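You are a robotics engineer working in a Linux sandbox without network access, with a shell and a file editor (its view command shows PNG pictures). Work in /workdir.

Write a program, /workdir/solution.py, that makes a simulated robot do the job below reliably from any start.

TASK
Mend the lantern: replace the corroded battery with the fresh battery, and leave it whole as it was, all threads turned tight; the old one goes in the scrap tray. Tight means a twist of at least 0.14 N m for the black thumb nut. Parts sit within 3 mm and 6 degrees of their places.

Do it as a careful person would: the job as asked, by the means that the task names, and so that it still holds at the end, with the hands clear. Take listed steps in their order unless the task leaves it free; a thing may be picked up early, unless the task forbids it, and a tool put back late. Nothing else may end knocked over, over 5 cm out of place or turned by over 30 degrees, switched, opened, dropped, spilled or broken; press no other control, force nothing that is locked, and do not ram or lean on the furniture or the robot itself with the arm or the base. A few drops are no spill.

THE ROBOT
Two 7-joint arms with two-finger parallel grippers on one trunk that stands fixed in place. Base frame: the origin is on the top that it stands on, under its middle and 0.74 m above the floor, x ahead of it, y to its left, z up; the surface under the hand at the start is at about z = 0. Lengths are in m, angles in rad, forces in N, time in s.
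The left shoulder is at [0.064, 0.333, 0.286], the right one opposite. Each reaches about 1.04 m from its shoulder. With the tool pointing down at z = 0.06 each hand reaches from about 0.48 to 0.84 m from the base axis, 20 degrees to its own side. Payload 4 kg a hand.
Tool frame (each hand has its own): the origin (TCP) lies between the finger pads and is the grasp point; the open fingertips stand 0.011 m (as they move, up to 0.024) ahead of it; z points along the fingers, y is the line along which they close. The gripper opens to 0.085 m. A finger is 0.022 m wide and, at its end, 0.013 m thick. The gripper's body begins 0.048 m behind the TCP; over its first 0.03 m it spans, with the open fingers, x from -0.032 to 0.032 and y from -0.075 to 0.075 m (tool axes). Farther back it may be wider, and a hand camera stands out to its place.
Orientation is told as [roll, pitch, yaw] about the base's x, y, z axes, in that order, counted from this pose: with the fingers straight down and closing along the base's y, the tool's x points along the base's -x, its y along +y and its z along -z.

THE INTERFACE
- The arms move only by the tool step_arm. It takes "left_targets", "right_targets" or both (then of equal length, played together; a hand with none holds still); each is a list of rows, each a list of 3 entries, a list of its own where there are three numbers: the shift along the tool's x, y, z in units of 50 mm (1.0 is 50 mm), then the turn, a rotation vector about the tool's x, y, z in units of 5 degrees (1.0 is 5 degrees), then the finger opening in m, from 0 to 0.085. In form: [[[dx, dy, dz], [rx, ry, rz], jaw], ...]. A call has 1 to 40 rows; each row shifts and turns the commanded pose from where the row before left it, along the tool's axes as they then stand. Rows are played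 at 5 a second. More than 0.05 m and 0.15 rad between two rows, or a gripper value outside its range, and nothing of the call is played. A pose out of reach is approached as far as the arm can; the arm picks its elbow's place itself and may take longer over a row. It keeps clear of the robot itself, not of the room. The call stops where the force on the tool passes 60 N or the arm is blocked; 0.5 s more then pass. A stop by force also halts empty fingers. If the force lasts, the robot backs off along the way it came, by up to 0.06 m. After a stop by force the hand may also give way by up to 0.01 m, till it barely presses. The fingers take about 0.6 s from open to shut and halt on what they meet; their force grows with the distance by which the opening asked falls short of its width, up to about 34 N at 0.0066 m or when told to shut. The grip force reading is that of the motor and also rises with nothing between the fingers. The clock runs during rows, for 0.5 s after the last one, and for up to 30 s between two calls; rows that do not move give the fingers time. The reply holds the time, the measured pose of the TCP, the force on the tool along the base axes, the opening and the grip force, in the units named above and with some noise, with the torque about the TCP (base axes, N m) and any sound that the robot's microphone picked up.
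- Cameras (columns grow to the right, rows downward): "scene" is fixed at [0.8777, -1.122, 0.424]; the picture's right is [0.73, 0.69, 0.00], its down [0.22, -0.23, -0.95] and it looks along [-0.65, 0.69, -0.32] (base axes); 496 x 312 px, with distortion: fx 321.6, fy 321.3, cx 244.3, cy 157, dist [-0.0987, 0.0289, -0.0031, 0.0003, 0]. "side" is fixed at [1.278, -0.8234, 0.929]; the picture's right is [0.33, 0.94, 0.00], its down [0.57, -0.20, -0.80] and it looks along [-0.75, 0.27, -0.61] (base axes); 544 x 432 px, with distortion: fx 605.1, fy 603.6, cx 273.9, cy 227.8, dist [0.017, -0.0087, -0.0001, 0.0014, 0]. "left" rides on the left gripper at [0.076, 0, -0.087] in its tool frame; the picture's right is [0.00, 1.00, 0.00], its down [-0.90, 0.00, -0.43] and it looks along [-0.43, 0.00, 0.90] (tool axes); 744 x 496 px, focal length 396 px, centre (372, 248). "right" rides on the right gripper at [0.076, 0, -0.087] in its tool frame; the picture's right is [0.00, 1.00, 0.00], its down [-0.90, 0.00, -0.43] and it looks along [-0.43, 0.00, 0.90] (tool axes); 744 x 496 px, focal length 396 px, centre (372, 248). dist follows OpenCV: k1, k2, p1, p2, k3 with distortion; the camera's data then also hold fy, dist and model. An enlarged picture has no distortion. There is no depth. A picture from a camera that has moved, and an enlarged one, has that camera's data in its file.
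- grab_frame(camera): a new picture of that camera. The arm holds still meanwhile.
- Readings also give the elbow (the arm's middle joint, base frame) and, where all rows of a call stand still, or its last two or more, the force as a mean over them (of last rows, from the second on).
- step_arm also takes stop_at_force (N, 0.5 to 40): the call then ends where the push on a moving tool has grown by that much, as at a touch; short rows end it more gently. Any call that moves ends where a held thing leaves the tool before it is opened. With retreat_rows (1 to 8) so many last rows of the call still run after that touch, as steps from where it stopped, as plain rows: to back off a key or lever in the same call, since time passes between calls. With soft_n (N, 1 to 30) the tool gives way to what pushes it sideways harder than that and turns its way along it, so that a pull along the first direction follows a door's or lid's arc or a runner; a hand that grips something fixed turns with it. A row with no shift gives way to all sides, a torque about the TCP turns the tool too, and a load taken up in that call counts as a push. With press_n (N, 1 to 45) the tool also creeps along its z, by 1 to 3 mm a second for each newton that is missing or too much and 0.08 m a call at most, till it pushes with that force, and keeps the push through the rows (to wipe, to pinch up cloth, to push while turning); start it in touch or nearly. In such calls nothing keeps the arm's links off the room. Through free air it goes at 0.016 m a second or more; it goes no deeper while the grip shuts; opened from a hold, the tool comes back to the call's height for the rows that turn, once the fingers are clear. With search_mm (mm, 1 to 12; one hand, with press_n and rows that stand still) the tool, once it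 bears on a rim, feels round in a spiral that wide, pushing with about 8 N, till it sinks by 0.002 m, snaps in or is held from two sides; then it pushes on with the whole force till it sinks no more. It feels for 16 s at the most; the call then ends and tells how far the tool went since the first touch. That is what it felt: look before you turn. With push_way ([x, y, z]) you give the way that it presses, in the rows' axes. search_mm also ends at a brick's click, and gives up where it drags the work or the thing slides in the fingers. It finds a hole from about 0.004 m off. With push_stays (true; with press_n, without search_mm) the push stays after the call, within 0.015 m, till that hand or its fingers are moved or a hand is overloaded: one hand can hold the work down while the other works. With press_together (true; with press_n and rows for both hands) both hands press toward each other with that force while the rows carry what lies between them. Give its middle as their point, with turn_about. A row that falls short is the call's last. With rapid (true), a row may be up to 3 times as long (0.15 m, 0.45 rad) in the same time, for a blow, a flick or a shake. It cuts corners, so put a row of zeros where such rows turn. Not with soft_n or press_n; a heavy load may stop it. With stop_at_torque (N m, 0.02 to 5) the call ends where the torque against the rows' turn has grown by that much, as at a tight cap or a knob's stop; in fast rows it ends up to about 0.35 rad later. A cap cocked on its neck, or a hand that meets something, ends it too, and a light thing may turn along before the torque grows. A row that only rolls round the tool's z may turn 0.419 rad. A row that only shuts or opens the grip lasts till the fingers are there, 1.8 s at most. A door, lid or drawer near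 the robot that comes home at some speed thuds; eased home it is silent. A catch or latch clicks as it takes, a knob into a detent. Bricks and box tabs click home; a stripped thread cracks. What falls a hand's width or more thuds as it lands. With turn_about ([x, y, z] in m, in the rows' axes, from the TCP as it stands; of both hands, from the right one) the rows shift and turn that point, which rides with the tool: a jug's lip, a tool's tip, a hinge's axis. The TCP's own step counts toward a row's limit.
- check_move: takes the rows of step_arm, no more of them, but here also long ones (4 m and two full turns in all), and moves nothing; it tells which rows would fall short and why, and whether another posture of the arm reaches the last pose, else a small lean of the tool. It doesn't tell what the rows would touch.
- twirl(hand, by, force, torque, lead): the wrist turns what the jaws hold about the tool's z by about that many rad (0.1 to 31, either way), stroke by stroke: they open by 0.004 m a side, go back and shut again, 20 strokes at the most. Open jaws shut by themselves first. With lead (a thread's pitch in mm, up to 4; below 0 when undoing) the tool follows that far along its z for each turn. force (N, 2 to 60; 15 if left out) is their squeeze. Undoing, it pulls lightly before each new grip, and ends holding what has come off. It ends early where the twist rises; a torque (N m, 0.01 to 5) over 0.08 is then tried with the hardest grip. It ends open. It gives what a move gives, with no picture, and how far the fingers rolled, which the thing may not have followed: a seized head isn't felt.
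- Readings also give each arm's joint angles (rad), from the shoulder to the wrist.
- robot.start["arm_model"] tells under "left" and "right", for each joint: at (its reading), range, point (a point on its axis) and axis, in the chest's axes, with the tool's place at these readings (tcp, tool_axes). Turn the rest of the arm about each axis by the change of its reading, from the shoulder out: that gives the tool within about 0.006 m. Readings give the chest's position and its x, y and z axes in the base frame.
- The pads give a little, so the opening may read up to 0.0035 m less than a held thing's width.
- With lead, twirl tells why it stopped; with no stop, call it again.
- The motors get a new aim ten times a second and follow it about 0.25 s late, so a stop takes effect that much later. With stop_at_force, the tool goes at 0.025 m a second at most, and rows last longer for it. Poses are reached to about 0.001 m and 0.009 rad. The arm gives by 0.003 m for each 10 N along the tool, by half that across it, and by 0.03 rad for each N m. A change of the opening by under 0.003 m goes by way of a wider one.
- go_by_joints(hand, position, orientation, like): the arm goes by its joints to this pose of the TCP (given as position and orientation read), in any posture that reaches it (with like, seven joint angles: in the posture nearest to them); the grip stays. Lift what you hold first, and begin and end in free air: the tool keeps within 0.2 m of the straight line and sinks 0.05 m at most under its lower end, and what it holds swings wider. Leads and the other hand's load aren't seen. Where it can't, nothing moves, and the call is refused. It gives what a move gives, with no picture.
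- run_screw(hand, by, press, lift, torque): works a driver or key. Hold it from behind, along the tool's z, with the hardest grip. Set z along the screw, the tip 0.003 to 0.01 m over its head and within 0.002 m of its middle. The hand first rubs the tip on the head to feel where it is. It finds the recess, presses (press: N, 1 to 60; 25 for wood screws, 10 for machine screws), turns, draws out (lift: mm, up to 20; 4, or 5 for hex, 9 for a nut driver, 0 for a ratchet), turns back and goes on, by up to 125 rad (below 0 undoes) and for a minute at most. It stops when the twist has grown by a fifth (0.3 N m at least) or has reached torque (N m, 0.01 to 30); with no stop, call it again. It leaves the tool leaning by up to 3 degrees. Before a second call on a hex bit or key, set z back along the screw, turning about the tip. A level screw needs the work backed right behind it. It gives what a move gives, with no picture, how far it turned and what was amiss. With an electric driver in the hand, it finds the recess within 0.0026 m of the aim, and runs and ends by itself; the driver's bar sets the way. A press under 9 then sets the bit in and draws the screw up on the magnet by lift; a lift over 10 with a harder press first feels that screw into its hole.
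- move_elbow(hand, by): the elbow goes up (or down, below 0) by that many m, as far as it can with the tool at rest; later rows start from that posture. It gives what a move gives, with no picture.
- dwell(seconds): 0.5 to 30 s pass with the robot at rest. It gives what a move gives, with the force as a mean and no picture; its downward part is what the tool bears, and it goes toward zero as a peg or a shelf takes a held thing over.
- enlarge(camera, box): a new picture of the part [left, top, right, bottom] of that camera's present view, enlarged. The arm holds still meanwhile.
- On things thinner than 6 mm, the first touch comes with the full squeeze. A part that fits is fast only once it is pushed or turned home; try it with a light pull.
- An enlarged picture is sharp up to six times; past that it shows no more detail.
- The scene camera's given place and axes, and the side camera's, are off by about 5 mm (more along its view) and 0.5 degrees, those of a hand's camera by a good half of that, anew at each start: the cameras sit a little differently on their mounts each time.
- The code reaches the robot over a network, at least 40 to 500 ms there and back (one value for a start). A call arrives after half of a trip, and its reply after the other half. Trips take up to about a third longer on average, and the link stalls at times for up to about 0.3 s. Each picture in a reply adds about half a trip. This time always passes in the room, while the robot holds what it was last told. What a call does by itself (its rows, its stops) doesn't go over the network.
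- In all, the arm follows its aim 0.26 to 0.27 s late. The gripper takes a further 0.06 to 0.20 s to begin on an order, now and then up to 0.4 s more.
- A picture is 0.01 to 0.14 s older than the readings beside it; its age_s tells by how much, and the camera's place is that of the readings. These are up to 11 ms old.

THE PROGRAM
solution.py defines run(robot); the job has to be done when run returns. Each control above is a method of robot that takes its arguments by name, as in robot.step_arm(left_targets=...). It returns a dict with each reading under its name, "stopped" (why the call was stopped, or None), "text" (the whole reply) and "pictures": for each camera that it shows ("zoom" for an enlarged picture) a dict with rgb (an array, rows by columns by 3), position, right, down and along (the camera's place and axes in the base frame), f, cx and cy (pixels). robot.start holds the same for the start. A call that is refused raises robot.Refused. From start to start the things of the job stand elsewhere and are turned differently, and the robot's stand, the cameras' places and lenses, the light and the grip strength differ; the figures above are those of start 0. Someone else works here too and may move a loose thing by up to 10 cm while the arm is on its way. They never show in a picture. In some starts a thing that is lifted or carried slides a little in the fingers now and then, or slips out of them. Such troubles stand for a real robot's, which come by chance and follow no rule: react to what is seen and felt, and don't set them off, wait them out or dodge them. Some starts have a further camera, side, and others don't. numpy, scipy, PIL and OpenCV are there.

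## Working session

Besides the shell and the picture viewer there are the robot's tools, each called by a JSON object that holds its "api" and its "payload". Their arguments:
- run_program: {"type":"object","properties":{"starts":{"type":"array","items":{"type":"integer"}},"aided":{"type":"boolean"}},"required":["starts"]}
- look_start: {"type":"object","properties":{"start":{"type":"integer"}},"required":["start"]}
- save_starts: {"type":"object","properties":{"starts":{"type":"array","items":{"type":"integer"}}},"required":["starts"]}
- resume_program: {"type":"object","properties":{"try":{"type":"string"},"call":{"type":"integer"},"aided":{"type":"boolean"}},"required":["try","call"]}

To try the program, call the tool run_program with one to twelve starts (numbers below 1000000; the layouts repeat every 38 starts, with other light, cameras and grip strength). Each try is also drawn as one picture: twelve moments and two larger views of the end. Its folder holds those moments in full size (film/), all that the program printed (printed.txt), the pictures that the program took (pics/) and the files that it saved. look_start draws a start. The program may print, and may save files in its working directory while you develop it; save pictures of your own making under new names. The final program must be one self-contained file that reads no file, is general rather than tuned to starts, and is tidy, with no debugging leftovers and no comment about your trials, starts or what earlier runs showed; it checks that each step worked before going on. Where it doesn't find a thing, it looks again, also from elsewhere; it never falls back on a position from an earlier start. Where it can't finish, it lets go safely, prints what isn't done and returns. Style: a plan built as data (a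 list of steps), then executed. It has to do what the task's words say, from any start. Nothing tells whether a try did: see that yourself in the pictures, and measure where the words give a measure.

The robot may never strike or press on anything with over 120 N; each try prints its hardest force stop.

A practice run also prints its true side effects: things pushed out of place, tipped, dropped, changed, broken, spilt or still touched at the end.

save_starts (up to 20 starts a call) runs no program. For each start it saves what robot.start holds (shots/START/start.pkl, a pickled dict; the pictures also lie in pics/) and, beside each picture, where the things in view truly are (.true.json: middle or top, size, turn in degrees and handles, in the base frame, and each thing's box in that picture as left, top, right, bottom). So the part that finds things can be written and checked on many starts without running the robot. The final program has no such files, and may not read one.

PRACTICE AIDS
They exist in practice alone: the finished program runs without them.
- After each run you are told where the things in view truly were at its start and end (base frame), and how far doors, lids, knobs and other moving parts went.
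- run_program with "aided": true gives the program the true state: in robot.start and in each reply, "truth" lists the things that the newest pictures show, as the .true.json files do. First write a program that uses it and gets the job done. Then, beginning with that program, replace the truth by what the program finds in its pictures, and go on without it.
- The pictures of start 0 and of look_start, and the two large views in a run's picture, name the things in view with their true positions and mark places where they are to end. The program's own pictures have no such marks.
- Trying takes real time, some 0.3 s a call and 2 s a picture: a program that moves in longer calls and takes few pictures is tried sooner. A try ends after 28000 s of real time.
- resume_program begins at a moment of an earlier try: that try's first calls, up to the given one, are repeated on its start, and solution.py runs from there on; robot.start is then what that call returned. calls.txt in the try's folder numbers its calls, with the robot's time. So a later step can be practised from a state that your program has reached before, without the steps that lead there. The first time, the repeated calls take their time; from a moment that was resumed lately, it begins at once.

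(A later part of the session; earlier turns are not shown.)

```bash
cd /workdir; cat src/e_scene.py src/d_body.py
```

```text
# ---------------------------------------------------------------- what is where

BOTH_WAYS = (0, PI)
ALL_ROUND = np.arange(8) * PI / 4
PAST_THE_STUDS = np.array([0, 1, -1, 4, 3, 5]) * PI / 4
LEANS = (-0.3, 0.35, -0.55, 0.6, -0.75, 0.75)
PROPPED = list(itertools.product((0.4, 0.75), ALL_ROUND[:4]))


def grasps(height, yaws, offset=0.0, leans=(0.0,)):
    """Tool poses in a thing's frame with the finger pads at this height; offset and lean are away from the camera."""
    return [frame((0, 0, max(height, 0.0025 + 0.012 * np.cos(lean) + 0.011 * abs(np.sin(lean)))), yaw)
            @ frame((offset, 0, 0)) @ DOWN @ frame(pitch=-lean) @ frame((0, 0, -0.012))
            for lean in leans for yaw in yaws]


def side_grasps(lean, height, short=0.0):
    """The two tool poses that lean so far toward a round thing's y axis, with the pads `short` of its middle."""
    return [pose for side in (1, -1) for pose in grasps(height, [-side * PI / 2], -side * short, [side * lean])]


def toppled(blocks, angle, bearing=0.0):
    """The pose of a model that is tilted about a level axis and touches the table, its main block over the origin."""
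    pose = frame(yaw=bearing, roll=angle) @ frame(yaw=-bearing)
    x, y, _ = (pose @ main_block(blocks).pose)[:3, 3]
    return shifted(pose, (-x, -y, -moved_balls(pose, as_balls(blocks))[:, 2].min()))


class Thing:
    """A rigid thing, with its frame under its middle. It rests on its base: the table (None), a thing or an arm.

    In the batteries, x points to the contacts. A part has a seat in the lantern, and must be aligned with that
    from `mouth` above it. `grips` suit the lantern; `spare_grips` are for the open table. `crown` is the height of a
    flat top by which it can be slid. `grain` is the spacing of the places that a search tries, and `turns` are the
    ways round that can be told apart. `lies` are the poses that it may end in after a fall. A round thing that lies
    on its side has its y axis up; `turners` are the grips that stand it up, and `carriers` move it as it lies.
    """

    def __init__(self, name, blocks, grain, width=None, opening=None, weight=0.0, seat=None, mouth=0.0,
                 grips=(), spare_grips=(), crown=None, falls=(), turners=(), carriers=()):
        self.name, self.blocks, self.grain, self.weight = name, blocks, grain, weight
        self.width, self.opening, self.grips, self.spare_grips = width, opening, list(grips), list(spare_grips)
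        self.seat, self.mouth = seat, mouth
        self.presses = grasps(crown + 0.012, ALL_ROUND, leans=(0,) + LEANS[:4]) if crown else []
        self.round, self.lies = blocks in (NUT, GLOBE), [toppled(blocks, *fall) for fall in falls]
        self.turners, self.carriers = turners, carriers
        self.turns = BOTH_WAYS if blocks in (FRESH, LEAFLET) else (0,)
        self.radius = as_balls(blocks)[:, 1].max()
        self.base = self.place = self.gripped = self.dropped_at = None

    @property
    def pose(self):
        return self.place if self.base is None else self.base.pose @ self.place

    @property
    def bearers(self):
        """This thing, what it rests on, what that rests on, and so on."""
        chain = [self]
        while chain[-1].base is not None:
            chain.append(chain[-1].base)
        return chain

    @property
    def known(self):
        return self.bearers[-1].pose is not None

    @property
    def held(self):
        return isinstance(self.base, Arm)

    @property
    def lying(self):
        return self.round and self.known and tilt(self.pose) > 0.5

    @property
    def seated(self):
        in_lantern = isinstance(self.base, Thing) and self.base.blocks is LANTERN
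        return in_lantern and within(self.place, self.seat, 0.005, 0.12)

    def level(self, base):
        """The height at which it stands on a base."""
        return 0 if base is None else self.seat[2, 3] if base.blocks is LANTERN else TRAY_FLOOR

    def rest(self, base, pose):
        self.base, self.place = base, pose if base is None else inverse(base.pose) @ pose

    def stand(self, base, pose):
        """Notes that it stands upright on a base, straight under or over that pose."""
        self.rest(base, frame((*pose[:2, 3], self.level(base)), heading(base.pose if base and self.round else pose)))


def job_things():
    battery = dict(width=0.047, opening=0.056, weight=4.5, seat=frame((-0.001, 0, 0.005)), mouth=0.048, crown=0.047,
                   grips=grasps(0.042, BOTH_WAYS, leans=(0.1,)), spare_grips=grasps(0.031, BOTH_WAYS, leans=LEANS))
    nut = dict(width=0.0215, opening=0.034, mouth=0.012, falls=[(PI / 2, 0)],
               grips=grasps(0.015, ALL_ROUND), spare_grips=grasps(0.015, ALL_ROUND, leans=LEANS[:4]),
               turners=side_grasps(PI / 4, 0.019, 0.0085), carriers=side_grasps(PI / 2, 0.0135, 0.0045))
    return [
        Thing("tray", TRAY, 0.012),
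        Thing("leaflet", LEAFLET, 0.011),
        Thing("lantern", LANTERN, 0.012, width=0.0135, opening=0.04, weight=10,
              grips=grasps(0.171, BOTH_WAYS), spare_grips=grasps(0.174, BOTH_WAYS, leans=LEANS[:4])),
        Thing("fresh battery", FRESH, 0.009, **battery),
        Thing("corroded battery", CORRODED, 0.007, **battery),
        Thing("bar", BAR, 0.005, width=0.016, opening=0.026, seat=frame((-0.0315, 0, 0.052), PI / 2), mouth=0.021,
              grips=grasps(0.0145, BOTH_WAYS, 0.028), spare_grips=grasps(0.0145, BOTH_WAYS, 0.015, LEANS), crown=0.014),
        Thing("deck", DECK, 0.01, width=0.024, opening=0.044, weight=1, seat=frame((0, 0, 0.068)), mouth=0.096,
              grips=grasps(0.05, BOTH_WAYS), spare_grips=grasps(0.05, ALL_ROUND, leans=(0,) + LEANS[:4]),
              falls=PROPPED),
        Thing("globe", GLOBE, 0.004, width=0.058, opening=0.078, seat=frame((0, 0, 0.072)), mouth=0.012,
              grips=grasps(0.051, PAST_THE_STUDS), spare_grips=grasps(0.051, ALL_ROUND, leans=(0,) + LEANS[:4]),
              falls=[(PI / 2, 0)], turners=side_grasps(PI / 4, 0.048), carriers=side_grasps(PI / 2, 0.035)),
        Thing("hood", HOOD, 0.012, width=0.0135, opening=0.04, weight=1, seat=frame((0, 0, 0.137)), mouth=0.018,
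              grips=grasps(0.034, BOTH_WAYS), spare_grips=grasps(0.036, BOTH_WAYS, leans=LEANS), crown=0.044,
              falls=PROPPED),
        Thing("first nut", NUT, 0.004, seat=frame((STUD, 0, 0.152)), **nut),
        Thing("second nut", NUT, 0.004, seat=frame((-STUD, 0, 0.152)), **nut)]


class Scene:
    """The things on the table, and the eyes to keep track of them."""

    def __init__(self, robot):
        self.robot = robot
        self.arms = [Arm(robot, side) for side in ("left", "right")]
        self.things = {thing.name: thing for thing in job_things()}
        self.lantern, self.tray, self.fresh = (self.things[name] for name in ("lantern", "tray", "fresh battery"))
        for thing in self.things.values():
            if thing.seat is not None and thing is not self.fresh:
                thing.base, thing.place = self.lantern, thing.seat
        self.stand = POST + [block for arm in self.arms for block in arm.chain.column()]
        self.table = None

    def other(self, arm):
        return self.arms[arm is self.arms[0]]

    def riders(self, base):
        return [thing for thing in self.things.values() if thing.base is base]

    def model(self, thing):
        """The blocks of a thing and of all that rides on it, in its frame."""
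        return thing.blocks + [block.placed(rider.place) for rider in self.riders(thing) for block in rider.blocks]

    def load(self, arm):
        """The blocks of what a hand holds, in the tool's frame."""
        return [block.placed(thing.place) for thing in self.riders(arm) for block in self.model(thing)]

    def solids(self, *but):
        """The blocks of all known things, but these and what they bear."""
        return [block.placed(thing.pose) for thing in self.things.values()
                if thing.known and not any(bearer in but for bearer in thing.bearers) for block in thing.blocks]

    def inset(self, points):
        """How far inside the table's edge these points lie."""
        return (TABLE[0].half[:2] - np.abs(carry(inverse(self.table), points)[..., :2])).min(-1)

    def on_table(self, points, margin):
        return self.inset(points) > margin

    def robot_blocks(self, seeing=None):
        """The robot itself as it stands, without the hand that is looking."""
        return self.stand + [block for arm in self.arms for block in arm.solids(arm.joints)[:3 if arm is seeing else 4]]

    def view(self, arm):
        """A new picture by a hand's camera, placed by the tool's pose: that is known better than the camera's."""
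        picture = self.robot.grab_frame(camera=arm.side)["pictures"][arm.side]
        arm.view = View(picture, self.robot_blocks(arm), arm.pose @ LENS, arm.mount,
                        [block.placed(arm.pose) for block in fingers(arm.width)])
        return arm.view

    def find_table(self, views):
        """Fits the table top, with its y axis toward the green wall."""
        feet = np.array([arm.chain.shoulder * (1, 1, 0) for arm in self.arms])

        def best(guesses, reaches):
            matches = [Match(TABLE, guess, views, self.solids(), reaches=reaches) for guess in guesses
                       if TABLE[0].placed(guess).distance(feet).max() < 0.001]
            if not matches:
                raise Trouble("the table's edges are not to be seen")
            return max(matches, key=lambda match: match.worth).pose

        pose = best(candidates(TABLE, views, lattice(np.zeros(3), 0.6, 0.03), 0.035, 12), (20, 10, 6))
        pose = best([pose @ frame((slide, 0, 0)) for slide in np.arange(-0.6, 0.61, 0.03)], (16, 6))
        beyond = np.array([(x, y, 0) for x in np.linspace(-1, 1, 40) for y in (0.4, 0.45, 0.5)])
        self.table = max((pose, pose @ frame(yaw=PI)), key=lambda turned: sum(
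            np.nansum(view.read(tone(view.rgb, "green"), view.project(carry(turned, beyond)))) for view in views))

    def fits(self, thing, views, places, count, play=FLAT, lie=None):
        """The clear matches for a thing near these places, upright or in one of its lies."""
        model, cover = self.model(thing), self.solids(thing)
        former = heading(thing.pose) if thing.known else 0.0
        lie, turns = (np.eye(4), thing.turns) if lie is None else (lie, BOTH_WAYS)
        tilted, places, matches = placed(model, lie), places[self.on_table(places, -0.02)], []
        if len(places):
            shown = np.any([view.shows(places + main_block(tilted).bounds[1, 2] * UP, cover) for view in views], 0)
            places = places[shown & (room_at(cover + self.stand, places + 0.002 * UP) > -0.001)]
        for guess in candidates(tilted, views, places, thing.grain, count) if len(places) else ():
            yaw = former + (0 if thing.round and not tilt(lie) else wrap(2 * (heading(guess) - former)) / 2)
            reach = np.clip(1.3 * thing.grain * views[0].focal[0] / apart(views[0].pose, guess)[0], 14, 40)
            reaches = np.geomspace(reach, 3, int(reach / 14) + 3).round().astype(int)
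            matches += [Match(model, frame(guess[:3, 3], yaw + turn) @ lie, views, cover, play, reaches)
                        for turn in turns]
        twins = [each for each in self.things.values() if each.blocks is thing.blocks and each is not thing]
        solids = cover + self.stand + [box(4, 4, -0.1, 0)]
        return [match for match in matches if match.clear
                and all(apart(match.pose, twin.pose)[0] > 0.01 for twin in twins)
                and clearance(solids, moved_balls(match.pose, as_balls(model))) > -0.006]

    def best_of(self, thing, matches):
        """The best of these matches, or None. The thing is taken to have turned least."""
        former = thing.pose if thing.known else np.eye(4)
        return max(matches, key=lambda match: match.worth + np.cos(apart(former, match.pose)[1]), default=None)

    def search(self, thing, views, middle, reach):
        """The best match for a thing that stands or lies on the table somewhere round that point, or None."""
        places = lattice(middle * (1, 1, 0), reach, thing.grain)
        return self.best_of(thing, [match for lie in (None, *thing.lies)
                                    for match in self.fits(thing, views, places, 6, FLAT, lie)])

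    def trace(self, thing, views):
        """Finds a thing that has fallen from where it is thought to be; it may lie askew, or on another thing."""
        x, y, z = thing.pose[:3, 3]
        floor, *shelves = (lattice((x, y, height), 0.04 if height else 0.2, thing.grain)
                           for height in np.arange(0, min(z and z + thing.mouth, 0.17) + 0.02, 0.012))
        trials = [(places, None) for places in (floor, *shelves)]
        trials += itertools.product((floor, np.vstack(shelves)), thing.lies)
        match = self.best_of(thing, [match for places, lie in trials
                                     for match in self.fits(thing, views, places, 3, ASKEW, lie)])
        if match is None:
            return False
        foot = at_height(match.pose, 0.01)[:3, 3]
        under = [base for base in (self.lantern, self.tray)
                 if base is not thing and base.blocks[0].placed(base.pose).distance(foot) < 0]
        base = under[0] if under else None
        if abs(match.pose[2, 3] - thing.level(base)) < 0.0035 and tilt(match.pose) < 0.08:
            thing.stand(base, match.pose)
        else:
            x_up, y_up = match.pose[2, :2]
            thing.rest(base, match.pose @ frame(yaw=np.arctan2(-x_up, y_up) * thing.round))
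        return True

    def sight(self, thing, views, sure=0.8):
        """Brings a thing's pose up to date if these views show it; gives the match."""
        if thing.base is not None:
            match = self.sight(thing.base, views, 0.6)
            if not match.good:
                return match
        match, *others = (Match(self.model(thing), thing.pose @ frame(yaw=turn), views, self.solids(thing))
                          for turn in thing.turns)
        if thing.base is None and not (match.good and match.share > sure):
            others.append(self.search(thing, views, thing.pose[:3, 3], 0.15))
        for other in others:
            if other and other.good and (not match.good or other.worth > 1.15 * match.worth):
                match = other
        if match.good:
            thing.rest(thing.base, match.pose)
        return match

    def confirm(self, thing, view):
        """Makes sure that a thing stands where it was seen last, as far as this view tells."""
        match = Match(self.model(thing), thing.pose, [view], self.solids(thing))
        if match.absent or match.good and apart(match.pose, thing.pose)[0] > 0.006 + 2 * match.doubt[:2].max():
            raise Trouble(f"the {thing.name} has moved")

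    def sight_held(self, thing):
        """Brings a thing's pose in the hand up to date: it may have slid down in the fingers."""
        arm = thing.base
        view, model, best = self.view(arm), self.model(thing), None
        for slide in (0, 0.006, 0.012, 0.018):
            match = Match(model, shifted(arm.pose @ thing.gripped, -slide * UP), [view], [],
                          ROUND_IN_HAND if thing.round else IN_HAND, reaches=(14, 8, 4, 3))
            if best is None or match.worth > 1.15 * best.worth:
                best = match
            if best.share > 0.85:
                break
        if best.good:
            thing.rest(arm, best.pose)
        return best


# ---------------------------------------------------------------- the robot's own body

DOWN = np.diag([-1.0, 1.0, -1.0, 1.0])
LENS = frame((0.076, 0, -0.087), pitch=-0.4447) @ frame(yaw=PI / 2)
WRIST = 0.31
SPANS = 0.252, 0.705
OPEN, SLIM = 0.085, 0.044
GIVE = 0.0003
POST = [disc(0.09, 0, 0.09), box(0.19, 0.07, 0.07, 0.125, x=-0.018), rod((0, 0, 0.1), (-0.175, 0, 0.8), 0.022),
        box(0.14, 0.15, 0.75, 0.88, x=-0.14)]


def finger_tip(jaw):
    """How far the finger tips stand ahead of the tool's origin."""
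    return np.sqrt(0.0575 ** 2 - (jaw / 2 - 0.0055) ** 2) - 0.033


def fingers(jaw):
    tip = finger_tip(jaw)
    return [part for side in (-1, 1) for part in (
        box(0.022, 0.013, tip - 0.04, tip, y=side * (jaw / 2 + 0.0065)),
        box(0.027, 0.022, tip - 0.05, tip - 0.026, y=side * (jaw / 2 + 0.011)),
        box(0.038, 0.036, tip - 0.07, tip - 0.042, y=side * (jaw / 2 + 0.018)),
        box(0.038, 0.075, -0.095, -0.05, y=side * 0.0375))]


@lru_cache(None)
def hand_balls(jaw):
    body = [box(0.064, 0.064, -0.17, -0.075), box(0.025, 0.03, -0.12, -0.08, x=-0.043),
            box(0.06, 0.026, -0.12, -0.083, x=0.068), box(0.045, 0.096, -0.165, -0.135, x=0.058)]
    return as_balls(fingers(jaw) + body)


class Chain:
    """The joints of one arm, from robot.start["arm_model"]."""

    def __init__(self, model, chest):
        self.rest, self.range = np.array(model["at"]), np.array(model["range"])
        self.points = carry(chest, model["point"])
        self.axes = np.array(model["axis"]) @ chest[:3, :3].T
        self.axes /= np.linalg.norm(self.axes, axis=1)[:, None]
        self.screws = np.zeros((7, 4, 4))
        self.screws[:, :3, :3] = np.cross(np.eye(3), self.axes[:, None])
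        self.screws[:, :3, 3] = np.cross(self.points, self.axes)
        self.tool = frame(carry(chest, model["tcp"]))
        self.tool[:3, :3] = chest[:3, :3] @ np.array(model["tool_axes"]).T
        self.shoulder = np.r_[self.points[0, :2], self.points[1, 2]]
        self.sense = np.sign(self.axes[0, 2])

    def forward(self, joints):
        """The tool's pose, and a point and the direction of each joint's axis."""
        angles = (joints - self.rest)[:, None, None]
        turns = np.eye(4) + np.sin(angles) * self.screws + (1 - np.cos(angles)) * (self.screws @ self.screws)
        poses = np.array(list(itertools.accumulate(turns, np.matmul)))
        points, axes = (np.einsum("nij,nj->ni", poses[:, :3, :3], each) for each in (self.points, self.axes))
        return poses[-1] @ self.tool, points + poses[:, :3, 3], axes

    def span(self, pose):
        """The distance from shoulder to wrist."""
        return np.linalg.norm(pose[:3, 3] - WRIST * pose[:3, 2] - self.shoulder)

    def bearing(self, point):
        return np.arctan2(point[..., 1] - self.shoulder[1], point[..., 0] - self.shoulder[0])

    def radius(self, point):
        return np.linalg.norm((point - self.shoulder)[..., :2], axis=-1)

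    def upright(self, point, roll=0.0):
        """The tool pointing down at a point, rolled by so much from the middle of its wrist's range."""
        return frame(point, self.bearing(point) + PI + roll) @ DOWN

    def around(self, bearing, radius, height):
        x, y, _ = self.shoulder
        return np.stack([x + radius * np.cos(bearing), y + radius * np.sin(bearing), height], -1)

    def solve(self, pose):
        """Joint angles, with the elbow straight up, that put the tool there; None if there are none."""
        if not SPANS[0] < self.span(pose) < SPANS[1]:
            return None
        bearing = self.bearing(pose[:3, 3] - WRIST * pose[:3, 2])
        roll = wrap(heading(pose) - bearing)
        joints = np.array([self.sense * bearing, 0.2, 0, 1.7, 0, 1.24, self.sense * roll])
        for _ in range(25):
            tool, points, axes = self.forward(joints)
            error = np.r_[pose[:3, 3] - tool[:3, 3], cv2.Rodrigues(pose[:3, :3] @ tool[:3, :3].T)[0].ravel()]
            if np.abs(error).max() < 5e-4:
                joints = wrap(joints)
                usable = ((joints > self.range[:, 0]) & (joints < self.range[:, 1])).all() and abs(joints[6]) < 2.97
                return joints if usable else None
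            slope = np.vstack([np.cross(axes, tool[:3, 3] - points).T, axes.T]) * [1, 1, 0, 1, 1, 1, 1]
            change = slope.T @ np.linalg.solve(slope @ slope.T + 1e-5 * np.eye(6), error)
            joints = joints + change * min(1, 0.5 / np.abs(change).max())
        return None

    def links(self, joints):
        """The tool's pose, and the moving links as a line through shoulder, elbow, wrist and hand."""
        tool, points, _ = self.forward(joints)
        return tool, np.array([self.shoulder, points[3], points[5], carry(tool, (0, 0, -0.17))])

    def column(self):
        return [disc(0.094, 0, 0.2, *self.shoulder[:2]), disc(0.125, 0.2, 0.34, *self.shoulder[:2])]


class Trouble(Exception):
    """Something did not go as planned. The step may be tried again."""


class Arm:
    """Moves one arm and keeps its readings."""

    base = None

    def __init__(self, robot, side):
        self.robot, self.side = robot, side
        chest = frame(robot.start["chest position"])
        chest[:3, :3] = np.transpose(robot.start["chest axes"])
        self.chain = Chain(robot.start["arm_model"][side], chest)
        self.note(robot.start)
        self.jaw = min(self.width, OPEN)
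        self.mount, self.view, self.home, self.sector = None, None, self.joints, (-PI, PI)

    def note(self, reply):
        roll, pitch, yaw = reply[f"{self.side}_orientation"]
        self.pose = frame(reply[f"{self.side}_position"], yaw, pitch, roll) @ DOWN
        self.joints = np.array(reply[f"{self.side}_joint angles"])
        self.width, self.squeeze = reply[f"{self.side}_grip_width"], reply[f"{self.side}_finger_force"]
        self.force = np.array(reply.get(f"{self.side}_mean force", reply[f"{self.side}_contact_force"]))
        self.stopped = reply.get("stopped")
        return bool(self.stopped)

    @property
    def rolled(self):
        """How far the hand is rolled from the middle of its wrist's range."""
        return self.joints[6] * self.chain.sense

    @property
    def downward(self):
        """Straight down, in the tool's axes."""
        return (-self.pose[2, :3]).tolist()

    def holds(self, width):
        return abs(self.width - width) < 0.003 and self.squeeze > 4

    def solids(self, joints):
        """Upper arm, forearm, wrist and hand."""
        tool, line = self.chain.links(joints)
        return ([rod(start, end, 0.055) for start, end in zip(line, line[1:])]
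                + [rod(line[-1], carry(tool, (0, 0, 0.02)), 0.09)])

    def balls(self, joints, hand):
        """The arm as balls, from the middle of the upper arm on; the hand's balls are given in the tool's frame."""
        tool, line = self.chain.links(joints)
        stations = np.column_stack([np.interp(np.arange(0.5, 3, 0.15), range(4), axis) for axis in line.T])
        return np.vstack([np.c_[stations, np.full(len(stations), 0.05)], moved_balls(tool, hand)])

    def row(self, shift=(0, 0, 0), turn=(0, 0, 0)):
        return [(np.array(shift) / 0.05).tolist(), (np.degrees(turn) / 5).tolist(), float(self.jaw)]

    def still(self, count=1):
        return [self.row()] * count

    def rise(self, height):
        return [self.row(shift=height * self.pose[2, :3])]

    def relax(self):
        """The row that takes the push or pull off the tool."""
        return self.rise(GIVE * self.force[2])

    def roll(self, angle, step=0.13):
        """Rows that turn the hand, anticlockwise as seen from above, no faster than the wrist alone can follow."""
        count = min(int(abs(angle) / step) + 1, 36)
        return [self.row(turn=(0, 0, -angle / count))] * count

    def play(self, rows, **options):
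        """Plays rows; tells whether the call was stopped early."""
        return self.note(self.robot.step_arm(**{f"{self.side}_targets": rows}, **options))

    def grip(self, jaw):
        self.jaw = jaw
        self.play(self.still(2))

    def line(self, goal, step=0.02, **options):
        distance, angle = apart(self.pose, goal)
        count = int(min(max(distance / step, angle / 0.07), 38)) + 1
        poses = [between(self.pose, goal, k / count) for k in range(count + 1)]
        rows = [self.row(*np.split(untwist(inverse(one) @ other), 2)) for one, other in zip(poses, poses[1:])]
        return self.play(rows + self.still(), **options)

    def go(self, goal, **options):
        """Goes straight to a pose, and expects to meet nothing."""
        if self.line(goal, **options) or apart(self.pose, goal)[0] > 0.01:
            raise Trouble(self.stopped or "the hand fell short of its goal")

    def settle(self, goal, aim=0.0005):
        """Goes to a pose, and again till the hand is this near to it sideways: each move lands a little off."""
        for _ in range(10):
            x, y, z = self.pose[:3, 3] - goal[:3, 3]
            if np.hypot(x, y) < aim and abs(z) < aim + 0.001 and apart(self.pose, goal)[1] < 0.009:
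                return
            self.line(goal, 0.005, stop_at_force=6)

    def press(self, depth, force=3):
        """Creeps straight down, without the scatter of a move, till it sinks no more or has gone this far."""
        lowest, before = self.pose[2, 3] - depth, np.inf
        while lowest < self.pose[2, 3] < before - 0.002:
            before = self.pose[2, 3]
            self.play(self.still(10), press_n=force, push_way=self.downward)

    def feel_round(self):
        """Presses down and feels in a spiral for a way in."""
        self.play(self.still(2), press_n=5, search_mm=4, push_way=self.downward)

    def touch(self, depth, force=3):
        """Goes slowly down by this much at most; tells whether something was met."""
        return self.line(shifted(self.pose, -depth * UP), 0.002, stop_at_force=force)

    def swing(self, goal):
        """Goes to these joint angles, in legs so short that the hand keeps near the straight line."""
        for joints in np.linspace(self.joints, goal, int(abs(goal[0] - self.joints[0]) / 1.3) + 2)[1:]:
            pose = self.chain.forward(joints)[0]
            orientation = Rotation.from_matrix((pose @ DOWN)[:3, :3]).as_euler("xyz")
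            if self.note(self.robot.go_by_joints(hand=self.side, position=pose[:3, 3].tolist(),
                                                 orientation=orientation.tolist(), like=joints.tolist())):
                raise Trouble(self.stopped)
```

```bash
cd /workdir; cat src/f_planner.py; cat src/b_things.py | tail -5
```

```text
# ---------------------------------------------------------------- where the arms can go

MARGIN = 0.02
FLOOR = box(4, 4, -0.1, 0.06)
UNEXPLORED = box(4, 4, -0.1, 0.28)
BATTERY_ROOM = FRESH + [box(0.06, 0.13, 0.06, 0.3)]
SWEEP = 2.1
CREEP = 0.014
# For a free place: its price, the room all round it, and the effort that it may take to get at it.
ROOMINESS = [(0.0, 0.035, 0.5), (0.15, 0.022, 0.8), (0.5, 0.013, 1.2), (1.0, 0.008, 3.0)]


def hover(tool, base):
    """The pose over a grip from which the hand, and what it holds, can move sideways."""
    return at_height(tool, max(tool[2, 3] + 0.1, 0.25 if base is not None and base.name == "lantern" else 0.15))


def alike(one, other):
    return within(one, other, 0.01, 0.1)


def cheapest_path(costs, free):
    """A cheap path from node 0 to node 1 along free edges, or None. As few edges as may be are tried."""
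    ahead = 1.2 * dijkstra(costs.T, indices=1)
    queue, reached = [(0, 0, [0])], set()
    for _ in range(1500):
        while queue and queue[0][2][-1] in reached:
            heapq.heappop(queue)
        if not queue:
            break
        _, spent, path = heapq.heappop(queue)
        last = path[-1]
        if last and not free(path[-2], last):
            continue
        if last == 1:
            return path
        reached.add(last)
        for node in np.flatnonzero(np.isfinite(costs[last] + ahead)).tolist():
            heapq.heappush(queue, (spent + costs[last, node] + ahead[node], spent + costs[last, node], path + [node]))
    return None


class Hazard:
    """The harm that it may do if a thing slips from the hand: 1 low over the bare table, more high up or over
    other things, and most beyond the table's edge. The risk of a way is the hazard summed along it.
    """

    REACH, CELL = 1.2, 0.025

    def __init__(self, scene, thing):
        self.spots = lattice(np.zeros(3), self.REACH, self.CELL)
        room = room_at(scene.solids(thing) + scene.stand, self.spots + 0.002 * UP) - thing.radius
        self.harm = 1 + 5 * ramp(room, 0.02, -0.03) + 20 * ramp(scene.inset(self.spots), 0.09, 0.0)

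    def at(self, points):
        x, y = np.moveaxis(np.rint((points[..., :2] + self.REACH) / self.CELL).astype(int), -1, 0)
        return self.harm.reshape(math.isqrt(len(self.harm)), -1)[x, y] + 6 * ramp(points[..., 2], 0.12, 0.4)

    def swings(self, chain, points):
        """The risk of a swing round the shoulder between each two of these points."""
        polar, back = np.unique(np.c_[chain.bearing(points), chain.radius(points), points[:, 2]].round(3), axis=0,
                                return_inverse=True)
        track = chain.around(*np.moveaxis(np.linspace(polar[:, None], polar, 12), -1, 0))
        risks = (np.linalg.norm(np.diff(track, axis=0), axis=-1) * self.at((track[1:] + track[:-1]) / 2)).sum(0)
        return risks[back][:, back]

    def spread(self, arm, start):
        """The spots on the table's plane that an arm reaches, and the least risk of a way from a point to each."""
        bearings, radii = arm.chain.bearing(self.spots), arm.chain.radius(self.spots)
        least, most = np.clip(arm.sector, -3, 3)
        inside = (0.19 < radii) & (radii < 0.74) & (least < bearings) & (bearings < most)
        tree, harm = KDTree(self.spots[inside]), self.harm[inside]
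        steps = tree.sparse_distance_matrix(tree, 1.5 * self.CELL, output_type="coo_matrix")
        steps.data *= (harm[steps.row] + harm[steps.col]) / 2
        return tree.data, dijkstra(steps, indices=tree.query(start)[1])


class Planner:
    """Works out postures, routes, viewpoints, grips and free places. It moves nothing."""

    def __init__(self, scene):
        self.scene, self.worker, self.ground = scene, None, UNEXPLORED
        self.barred_poses, self.barred_swings, self.barred_places = [], [], []

    def unbar(self):
        self.barred_poses, self.barred_swings, self.barred_places = [], [], []

    def obstacles(self, arm, *but, now=False):
        """What an arm must keep clear of, with the other arm at its home, or as it stands now."""
        scene, idle = self.scene, self.scene.other(arm)
        return (scene.solids(arm, *but) + scene.stand + [WALL.placed(scene.table)]
                + idle.solids(idle.joints if now else idle.home))

    def hand(self, arm):
        """A hand as it travels: with what it holds, or else half shut."""
        load = self.scene.load(arm)
        return np.vstack([hand_balls(round(arm.width, 2)), as_balls(load)]) if load else hand_balls(SLIM)

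    def posture(self, arm, pose):
        if (arm.sector[0] < arm.chain.bearing(pose[:3, 3] - WRIST * pose[:3, 2]) < arm.sector[1]
                and not any(each is arm and alike(pose, other) for each, other in self.barred_poses)):
            return arm.chain.solve(pose)
        return None

    def effort(self, arm, poses, hand, blocks, margin):
        """How awkward the worst of these poses is: 0 for easy, about 1 near a limit, infinity past one."""
        worst = 0.0
        for pose in poses:
            joints = self.posture(arm, pose)
            gap = -1 if joints is None else clearance(blocks, arm.balls(joints, hand))
            if gap < margin:
                return np.inf
            span, roll = arm.chain.span(pose), abs(joints[6])
            worst = max(worst, 0.05 * roll + 1.5 * ramp(roll, 2.15, 2.9) + ramp(span, 0.29, SPANS[0])
                        + ramp(span, 0.63, SPANS[1]) + ramp(gap, margin + 0.025, margin))
        return worst

    # -- routes

    def route(self, arm, goal, now=False):
        """Poses and joint angles by way of which an arm can swing to a pose; None if there is no way."""
        if self.posture(arm, goal) is None:
            return None
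        chain, ends = arm.chain, (arm.pose, goal)
        bearings = [chain.bearing(end[:3, 3]) for end in ends]
        rolls = [np.clip(wrap(heading(end) - bearing), -1.5, 1.5) for end, bearing in zip(ends, bearings)]
        levels = ((0.21, 0.4), (0.33, 0.42), (0.48, 0.42))
        stations = [at_height(end, z) for end in ends for z in (0.22, 0.32, 0.42) if z > end[2, 3] + 0.02]
        stations += [chain.upright(chain.around(bearing, *level), roll)
                     for bearing, roll in zip(bearings, rolls) for level in levels]
        load = self.scene.riders(arm)
        lean = inverse(frame(goal[:3, 3], heading(goal))) @ goal if load else frame(yaw=PI) @ DOWN
        hang = np.linalg.norm(load[0].place[:3, 3]) if load else 0.06
        low = [frame(chain.around(bearing, radius, hang + height), bearing + roll) @ lean
               for bearing in np.linspace(*bearings, int(np.ptp(bearings) / 0.35) + 2)
               for radius in (0.2, 0.26, 0.34, 0.44, 0.56) for height in (0.1, 0.19)
               for roll in np.linspace(-2.25, 2.25, 7)]
        route = self.way_through(arm, goal, stations + low if load else stations, now, MARGIN)
        if route is None:
            stations += low + [shifted(end, spot) for end in ends for spot in lattice(0.05 * UP, 0.07, 0.07)]
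            stations += [chain.upright(chain.around(bearing, *level), roll) for bearing in np.arange(-2.8, 2.9, 0.4)
                         for level in levels + ((0.27, 0.25),) for roll in (-1.5, 0, 1.5)]
            route = self.way_through(arm, goal, stations, now, MARGIN)
        return route or now and self.way_through(arm, goal, stations, now, MARGIN / 2) or None

    def way_through(self, arm, goal, stations, now, margin):
        """The quickest and safest chain of swings by way of some of these poses."""
        hand, blocks = self.hand(arm), self.obstacles(arm, now=now) + [self.ground]
        stops = zip([arm.pose, goal] + stations, [arm.joints] + [self.posture(arm, pose) for pose in [goal] + stations])
        stops = [(pose, angles, gaps(blocks, arm.balls(angles, hand))) for pose, angles in stops if angles is not None]
        least = np.minimum(np.minimum(stops[0][2], stops[1][2]) - 0.002, margin)
        poses, joints, room = map(np.array, zip(*(stop for stop in stops if (stop[2] > least).all())))
        turns = np.abs(joints[:, None] - joints)
        costs = 3 * turns.max(2) + 1
        for thing in self.scene.riders(arm):
            costs += 20 * Hazard(self.scene, thing).swings(arm.chain, (poses @ thing.place)[:, :3, 3])

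        @lru_cache(None)
        def free(one, other):
            if any(alike(poses[one], start) and alike(poses[other], end) for start, end in self.barred_swings):
                return False
            need = np.minimum(np.minimum(room[one], room[other]), margin) - 0.004
            shares = np.linspace(0, 1, int(15 * turns[one, other].max()) + 8)[1:-1]
            return all((gaps(blocks, arm.balls(joints[one] + share * (joints[other] - joints[one]), hand)) > need).all()
                       for share in np.r_[shares[2::4], shares[::4], shares[1::2]])

        near_by = turns[:, :, 0] < (7 if len(poses) < 20 else 0.6)
        near_by[0, 1] = True
        path = cheapest_path(np.where(near_by, costs, np.inf), free)
        if path is None:
            return None
        on_path = np.isin(np.arange(len(poses)), path)
        path = cheapest_path(np.where(np.outer(on_path, on_path), costs, np.inf), free)
        return [(poses[node], joints[node]) for node in path[1:]]

    def allot(self, arm):
        """Sets how far an arm can swing round, and its home: as far from the other arm as the wall allows."""
        chain, blocks = arm.chain, self.scene.stand + [WALL.placed(self.scene.table)]
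        postures = {bearing: chain.solve(chain.upright(chain.around(bearing, 0.21, 0.4)))
                    for bearing in np.arange(-3, 3.01, 0.1)}
        runs = [list(run) for free, run in itertools.groupby(postures, key=lambda bearing: clearance(
            blocks, arm.balls(postures[bearing], hand_balls(OPEN))) > MARGIN + 0.01) if free]
        if runs:
            run = min(runs, key=lambda run: np.abs(run - chain.bearing(arm.pose[:3, 3])).min())
            arm.sector = run[0] - 0.3, run[-1] + 0.3
            outward = np.sign(chain.shoulder[1]) * PI / 2
            bearing = min(run[1:-1] or run, key=lambda each: abs(each - outward))
            stretched = chain.solve(chain.upright(chain.around(bearing, 0.38, 0.4)))
            roomy = abs(bearing - outward) < 0.3 and clearance(blocks, arm.balls(stretched, hand_balls(OPEN))) > 0.06
            arm.home = stretched if roomy else postures[bearing]

    # -- viewpoints

    def vantages(self, arm, poses, points, cost):
        """The poses that an arm can take, with the share of these points that each shows; the best first."""
        scene, idle = self.scene, self.scene.other(arm)
        cover = [block for block in scene.solids(arm) + scene.stand + idle.solids(idle.home) if block.opaque]
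        view, load, shares = copy.copy(arm.view), scene.load(arm), []
        view.arms = []
        for pose in poses:
            view.given = pose @ LENS
            shares.append(view.shows(points, cover + [block.placed(pose) for block in load]).mean())
        blocks, hand = self.obstacles(arm) + [self.ground], self.hand(arm)
        offers = (offer for offer in sorted(zip(shares, poses), key=lambda offer: cost(offer[1]) - offer[0])
                  if self.effort(arm, offer[1:], hand, blocks, MARGIN) < 1.2)
        return (offer for offer in itertools.islice(offers, 8) if self.route(arm, offer[1]))

    def overlooks(self, arm, points, views):
        """Poses high over the table that show these points, away from where those views were taken."""
        chain = arm.chain
        poses = [chain.upright(chain.around(bearing, radius, 0.41), roll) for bearing in np.arange(-2.8, 2.9, 0.4)
                 for radius in (0.25, 0.45) for roll in (-2, -1, 0, 1, 2)]
        poses = [pose for pose in poses if self.scene.on_table(pose[:3, 3], -0.15)
                 and all(np.linalg.norm((pose @ LENS)[:3, 3] - view.eye) > 0.05 for view in views)]
        return self.vantages(arm, poses, points, lambda pose: 0.02 * sum(apart(arm.pose, pose)))

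    def viewpoints(self, arm, thing, eyes):
        """Poses for a close look at a thing, away from where the camera has been already."""
        block = main_block([block.placed(thing.pose) for block in self.scene.model(thing)])
        top = carry(block.pose, block.ring(24)[0] + block.half[2] * UP)
        middle = at_height(thing.pose, top[:, 2].max())[:3, 3]
        poses = [arm.chain.upright(spot + rise * UP, roll) for spot in lattice(middle, 0.14, 0.07)
                 for rise in (0.12, 0.2, 0.3) for roll in (-2.1, -1.4, -0.7, 0, 0.7, 1.4, 2.1)]
        poses = [pose for pose in poses if 0.26 < arm.chain.span(pose) < 0.69
                 and all(np.linalg.norm((pose @ LENS)[:3, 3] - eye) > 0.15 for eye in eyes)]

        def cost(pose):
            return 2 * np.linalg.norm((pose @ LENS)[:3, 3] - middle) + 0.04 * apart(arm.pose, pose)[1]

        return self.vantages(arm, sorted(poses, key=cost)[:250], top, cost)

    # -- grips

    def access(self, arm, grip, thing, base, pose, spare=0.0):
        """The effort for an arm to take a thing from this pose on this base, or to put it there."""
        tool, hand = pose @ grip, hand_balls(thing.opening)
        if not SPANS[0] < arm.chain.span(tool) < SPANS[1] or carry(tool, hand[:, :3])[:, 2].min() < 0:
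            return np.inf
        fitted = base is self.scene.lantern and tilt(pose) < 0.5
        blocks = self.obstacles(arm, *((thing, base) if fitted else (thing,)))
        poses = [tool, between(tool, hover(tool, base), 0.5)]
        if thing.blocks is NUT and fitted:
            poses += [arm.chain.upright(tool[:3, 3], roll) for roll in np.linspace(-SWEEP, SWEEP, 5)]
        effort = self.effort(arm, poses, hand, blocks, 0.001 + spare)
        if effort < np.inf:
            effort = max(effort, self.effort(arm, [hover(tool, base)], hand, blocks, 0.003 + spare))
        return effort

    def priced(self, holds):
        """These grips for either arm, each with a price: the working arm and an upright hand are cheapest."""
        return [(0.4 * (arm is not self.worker) + 4 * (1 + grip[2, 2]), arm, grip)
                for arm in self.scene.arms for grip in holds]

    def holds(self, thing, base):
        """The arms and grips that may serve for a thing on this base, each with a price."""
        if thing.lying:
            return self.priced(thing.turners + thing.carriers)
        if base is self.scene.lantern:
            return [(0.0, self.worker, grip) for grip in thing.grips]
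        return self.priced(thing.grips + thing.spare_grips)

    def options(self, thing, base, poses, holds=None):
        """The ways to get at a thing in one of these poses, as (cost, arm, grip, pose); the cheapest first."""
        ways = [(price + self.access(arm, grip, thing, base, pose), arm, grip, pose)
                for price, arm, grip in (self.holds(thing, base) if holds is None else holds) for pose in poses]
        return sorted((way for way in ways if way[0] < np.inf), key=lambda way: way[0])

    def first_grip(self, thing, takers):
        """The arm and grip to take a thing with: one of the takers, else one that can hand it on; or None."""
        ways = self.options(thing, thing.base, [thing.pose])
        direct = [way for way in ways if any(way[1] is taker and way[2] is hold for _, taker, hold in takers)]
        for _, arm, grip, _ in (direct if takers else ways)[:4]:
            if self.route(arm, hover(thing.pose @ grip, thing.base)):
                return arm, grip
        for _, arm, grip, _ in ways[:8] if takers else ():
            if (self.route(arm, hover(thing.pose @ grip, thing.base))
                    and self.parking(thing, arm, grip, takers) is not None):
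                return arm, grip
        return None

    def slide(self, thing):
        """An arm, a way to press on a thing that no hand gets round, and the nearest pose where one does; or None."""
        scene, start = self.scene, thing.pose
        foot, blocks = as_balls(thing.blocks), scene.solids(thing) + scene.stand
        least = np.minimum(gaps(blocks, moved_balls(start, foot)) - 0.001, 0.01)
        ways = self.options(thing, None, [start], self.priced(thing.presses))
        shifts = sorted(lattice(np.zeros(3), 0.15, 0.025), key=np.linalg.norm)
        for limit, shift in itertools.product((0.8, 2.5), shifts if ways else ()):
            path = [shifted(start, share * shift) for share in np.linspace(0.2, 1, 5)]
            if (all((gaps(blocks, moved_balls(pose, foot)) > least).all() for pose in path)
                    and scene.on_table(carry(path[-1], foot[:, :3]), 0.01).all()
                    and all(any(way[0] < limit for way in self.options(thing, None, [pose])) for pose in path[:2:-1])):
                for _, arm, press, _ in ways:
                    if (all(self.access(arm, press, thing, None, pose) < 3 for pose in path)
                            and self.route(arm, hover(start @ press, None))):
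                        return arm, press, path[-1]
        return None

    # -- places

    def places(self, thing, spots, costs, yaws):
        """Poses at these spots in which a thing stands free on the table, with the effort that each is worth.

        Cheap and roomy ones come first.
        """
        scene = self.scene
        foot, blocks = as_balls(scene.model(thing)), scene.solids(thing) + scene.stand + self.barred_places
        wanted = [block.placed(each.pose) for each, room in ((scene.lantern, LANTERN), (scene.fresh, BATTERY_ROOM))
                  if each is not thing and each.base is None for block in room]
        room = room_at(blocks, spots + 0.01 * UP) - thing.radius
        choices = [(costs[index] + price, index, spare, limit) for price, spare, limit in ROOMINESS
                   for index in np.flatnonzero(scene.on_table(spots, 0.03) & (room > spare))]
        for _, index, spare, limit in sorted(choices):
            for yaw in yaws(spots[index]):
                pose = frame(spots[index], yaw)
                balls = moved_balls(pose, foot)
                if (scene.on_table(balls[:, :3], max(spare, 0.02)).all() and clearance(blocks, balls) > spare
                        and clearance(wanted, balls) > 1.6 * spare):
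                    yield pose, limit

    def parking(self, thing, arm, grip, takers):
        """A free place where an arm with this grip can set a thing down, and one of the takers can get at it."""
        scene, chain, lie = self.scene, arm.chain, thing.lies[0] if thing.lying and grip[2, 2] > -0.3 else np.eye(4)
        spots, risks = Hazard(scene, thing).spread(arm, thing.pose[:3, 3] * (1, 1, 0))

        def strain(each):
            return np.abs(each.chain.radius(spots) - 0.44)

        def yaws(spot):
            return chain.bearing(spot) - heading(lie @ grip) + np.array([0, 0.8, -0.8, 1.6, -1.6, 2.2, -2.2])

        strains = np.maximum(strain(arm), np.min([strain(taker) for _, taker, _ in takers], 0))
        spots, risks, strains = (each[strains < 0.3] for each in (spots, risks, strains))
        post = chain.bearing(np.zeros(3))
        past_post = (chain.bearing(spots) < post) != (chain.bearing(thing.pose[:3, 3]) < post)
        hemmed_in = ramp(room_at(scene.stand + scene.solids(thing), spots + 0.14 * UP), 0.2, 0.08)
        costs = 0.4 * risks + 6 * strains ** 2 + 0.3 * past_post + 0.2 * hemmed_in
        fitting = (pose @ lie for pose, limit in itertools.islice(self.places(thing, spots, costs, yaws), 4000)
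                   if self.access(arm, grip, thing, None, pose @ lie) < limit
                   and any(self.access(taker, hold, thing, None, pose @ lie) < limit for _, taker, hold in takers))
        return next((pose for pose in itertools.islice(fitting, 12)
                     if not thing.held or self.route(arm, hover(pose @ grip, None))), None)

    def haul(self, goal, ways):
        """Of these ways to take the lantern, an arm and grip that carry it to a pose, and three stops; or None."""
        lantern, start = self.scene.lantern, self.scene.lantern.pose
        holds = [(arm, grip) for _, arm, grip, _ in ways if self.access(arm, grip, lantern, None, goal) < 3]
        leg, aside = apart(start, goal)[0] / 2, np.cross(UP, (goal - start)[:3, 3])
        for bend, lift, (arm, grip) in itertools.product((0, 0.15, -0.15), (0.012, 0.06), holds):
            hand = np.vstack([hand_balls(0.02), moved_balls(inverse(grip), as_balls(self.scene.model(lantern)))])
            blocks, middle = self.obstacles(arm, lantern), shifted(between(start, goal, 0.5), bend * aside)
            stops = [shifted(pose, lift * UP) for pose in (start, middle, goal)]
            if all(self.effort(arm, [between(end, stops[1], share) @ grip for end in stops[::2]], hand, blocks,
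                               0.003 + min(0.1 * share * leg, 0.007)) < 4
                   for share in np.linspace(1, 0, int(leg / 0.02) + 3)):
                return arm, grip, stops
        return None

    def workable(self, arm, pose, limit):
        """Whether an arm gets at every part if the lantern stands there, either way round, and creeps a little."""
        lantern = self.scene.lantern
        return all(any(self.access(arm, grip, part, lantern, pose @ frame(yaw=turn) @ part.seat, CREEP) < limit
                       for grip in part.grips) for part in self.scene.riders(lantern) for turn in BOTH_WAYS)

    def workplace(self):
        """The arm that is to do the work, and where the lantern is to go for it (None if it can stay)."""
        lantern, choices = self.scene.lantern, []
        middle, ways = lantern.pose[:3, 3], self.options(lantern, None, [lantern.pose])[:8]
        prices = {limit: price for price, _, limit in ROOMINESS}
        for arm in sorted(self.scene.arms, key=lambda each: abs(each.chain.radius(middle) - 0.35)):
            relays = 0.15 * sum(not 0.24 < arm.chain.radius(thing.pose[:3, 3]) < 0.66
                                for thing in (self.scene.tray, self.scene.fresh))
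            choices += [(relays + prices[limit], arm, None) for limit in prices
                        if self.workable(arm, lantern.pose, limit)][:1]
            spots = np.array([spot for spot in lattice(middle, 0.5, 0.02) if 0.26 < arm.chain.radius(spot) < 0.58])
            for pose, limit in self.places(lantern, spots, np.linalg.norm(spots - middle, axis=1),
                                           lambda _: heading(lantern.pose) + np.array([0, 0.4, -0.4, 0.8, -0.8])):
                cost = relays + 0.1 + apart(lantern.pose, pose)[0] + prices[limit]
                if cost > min([choice[0] for choice in choices] + [2]):
                    break
                if self.workable(arm, pose, limit) and self.haul(pose, ways):
                    choices.append((cost, arm, pose))
                    break
        if not choices:
            raise Trouble("no place was found where an arm gets at the whole lantern")
        return min(choices, key=lambda choice: choice[0])[1:]
           box(0.42, 0.3, -0.005, 0, x=-0.137, y=0.103, colour="paper", solid=False, opaque=True).placed(EASEL),
           box(0.435, 0.3, -0.005, 0, x=-0.137, y=0.103, opaque=False).placed(EASEL),
           box(0.42, 0.13, 0, 0.004, x=-0.137, y=0.106), box(0.34, 0.06, 0, 0.13, x=-0.137, y=0.11)]
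TABLE = [box(1.4, 0.74, -0.001, 0, colour="light", solid=False)]
WALL = box(4, 0.2, -0.74, 1.5, y=0.47, opaque=False)
```

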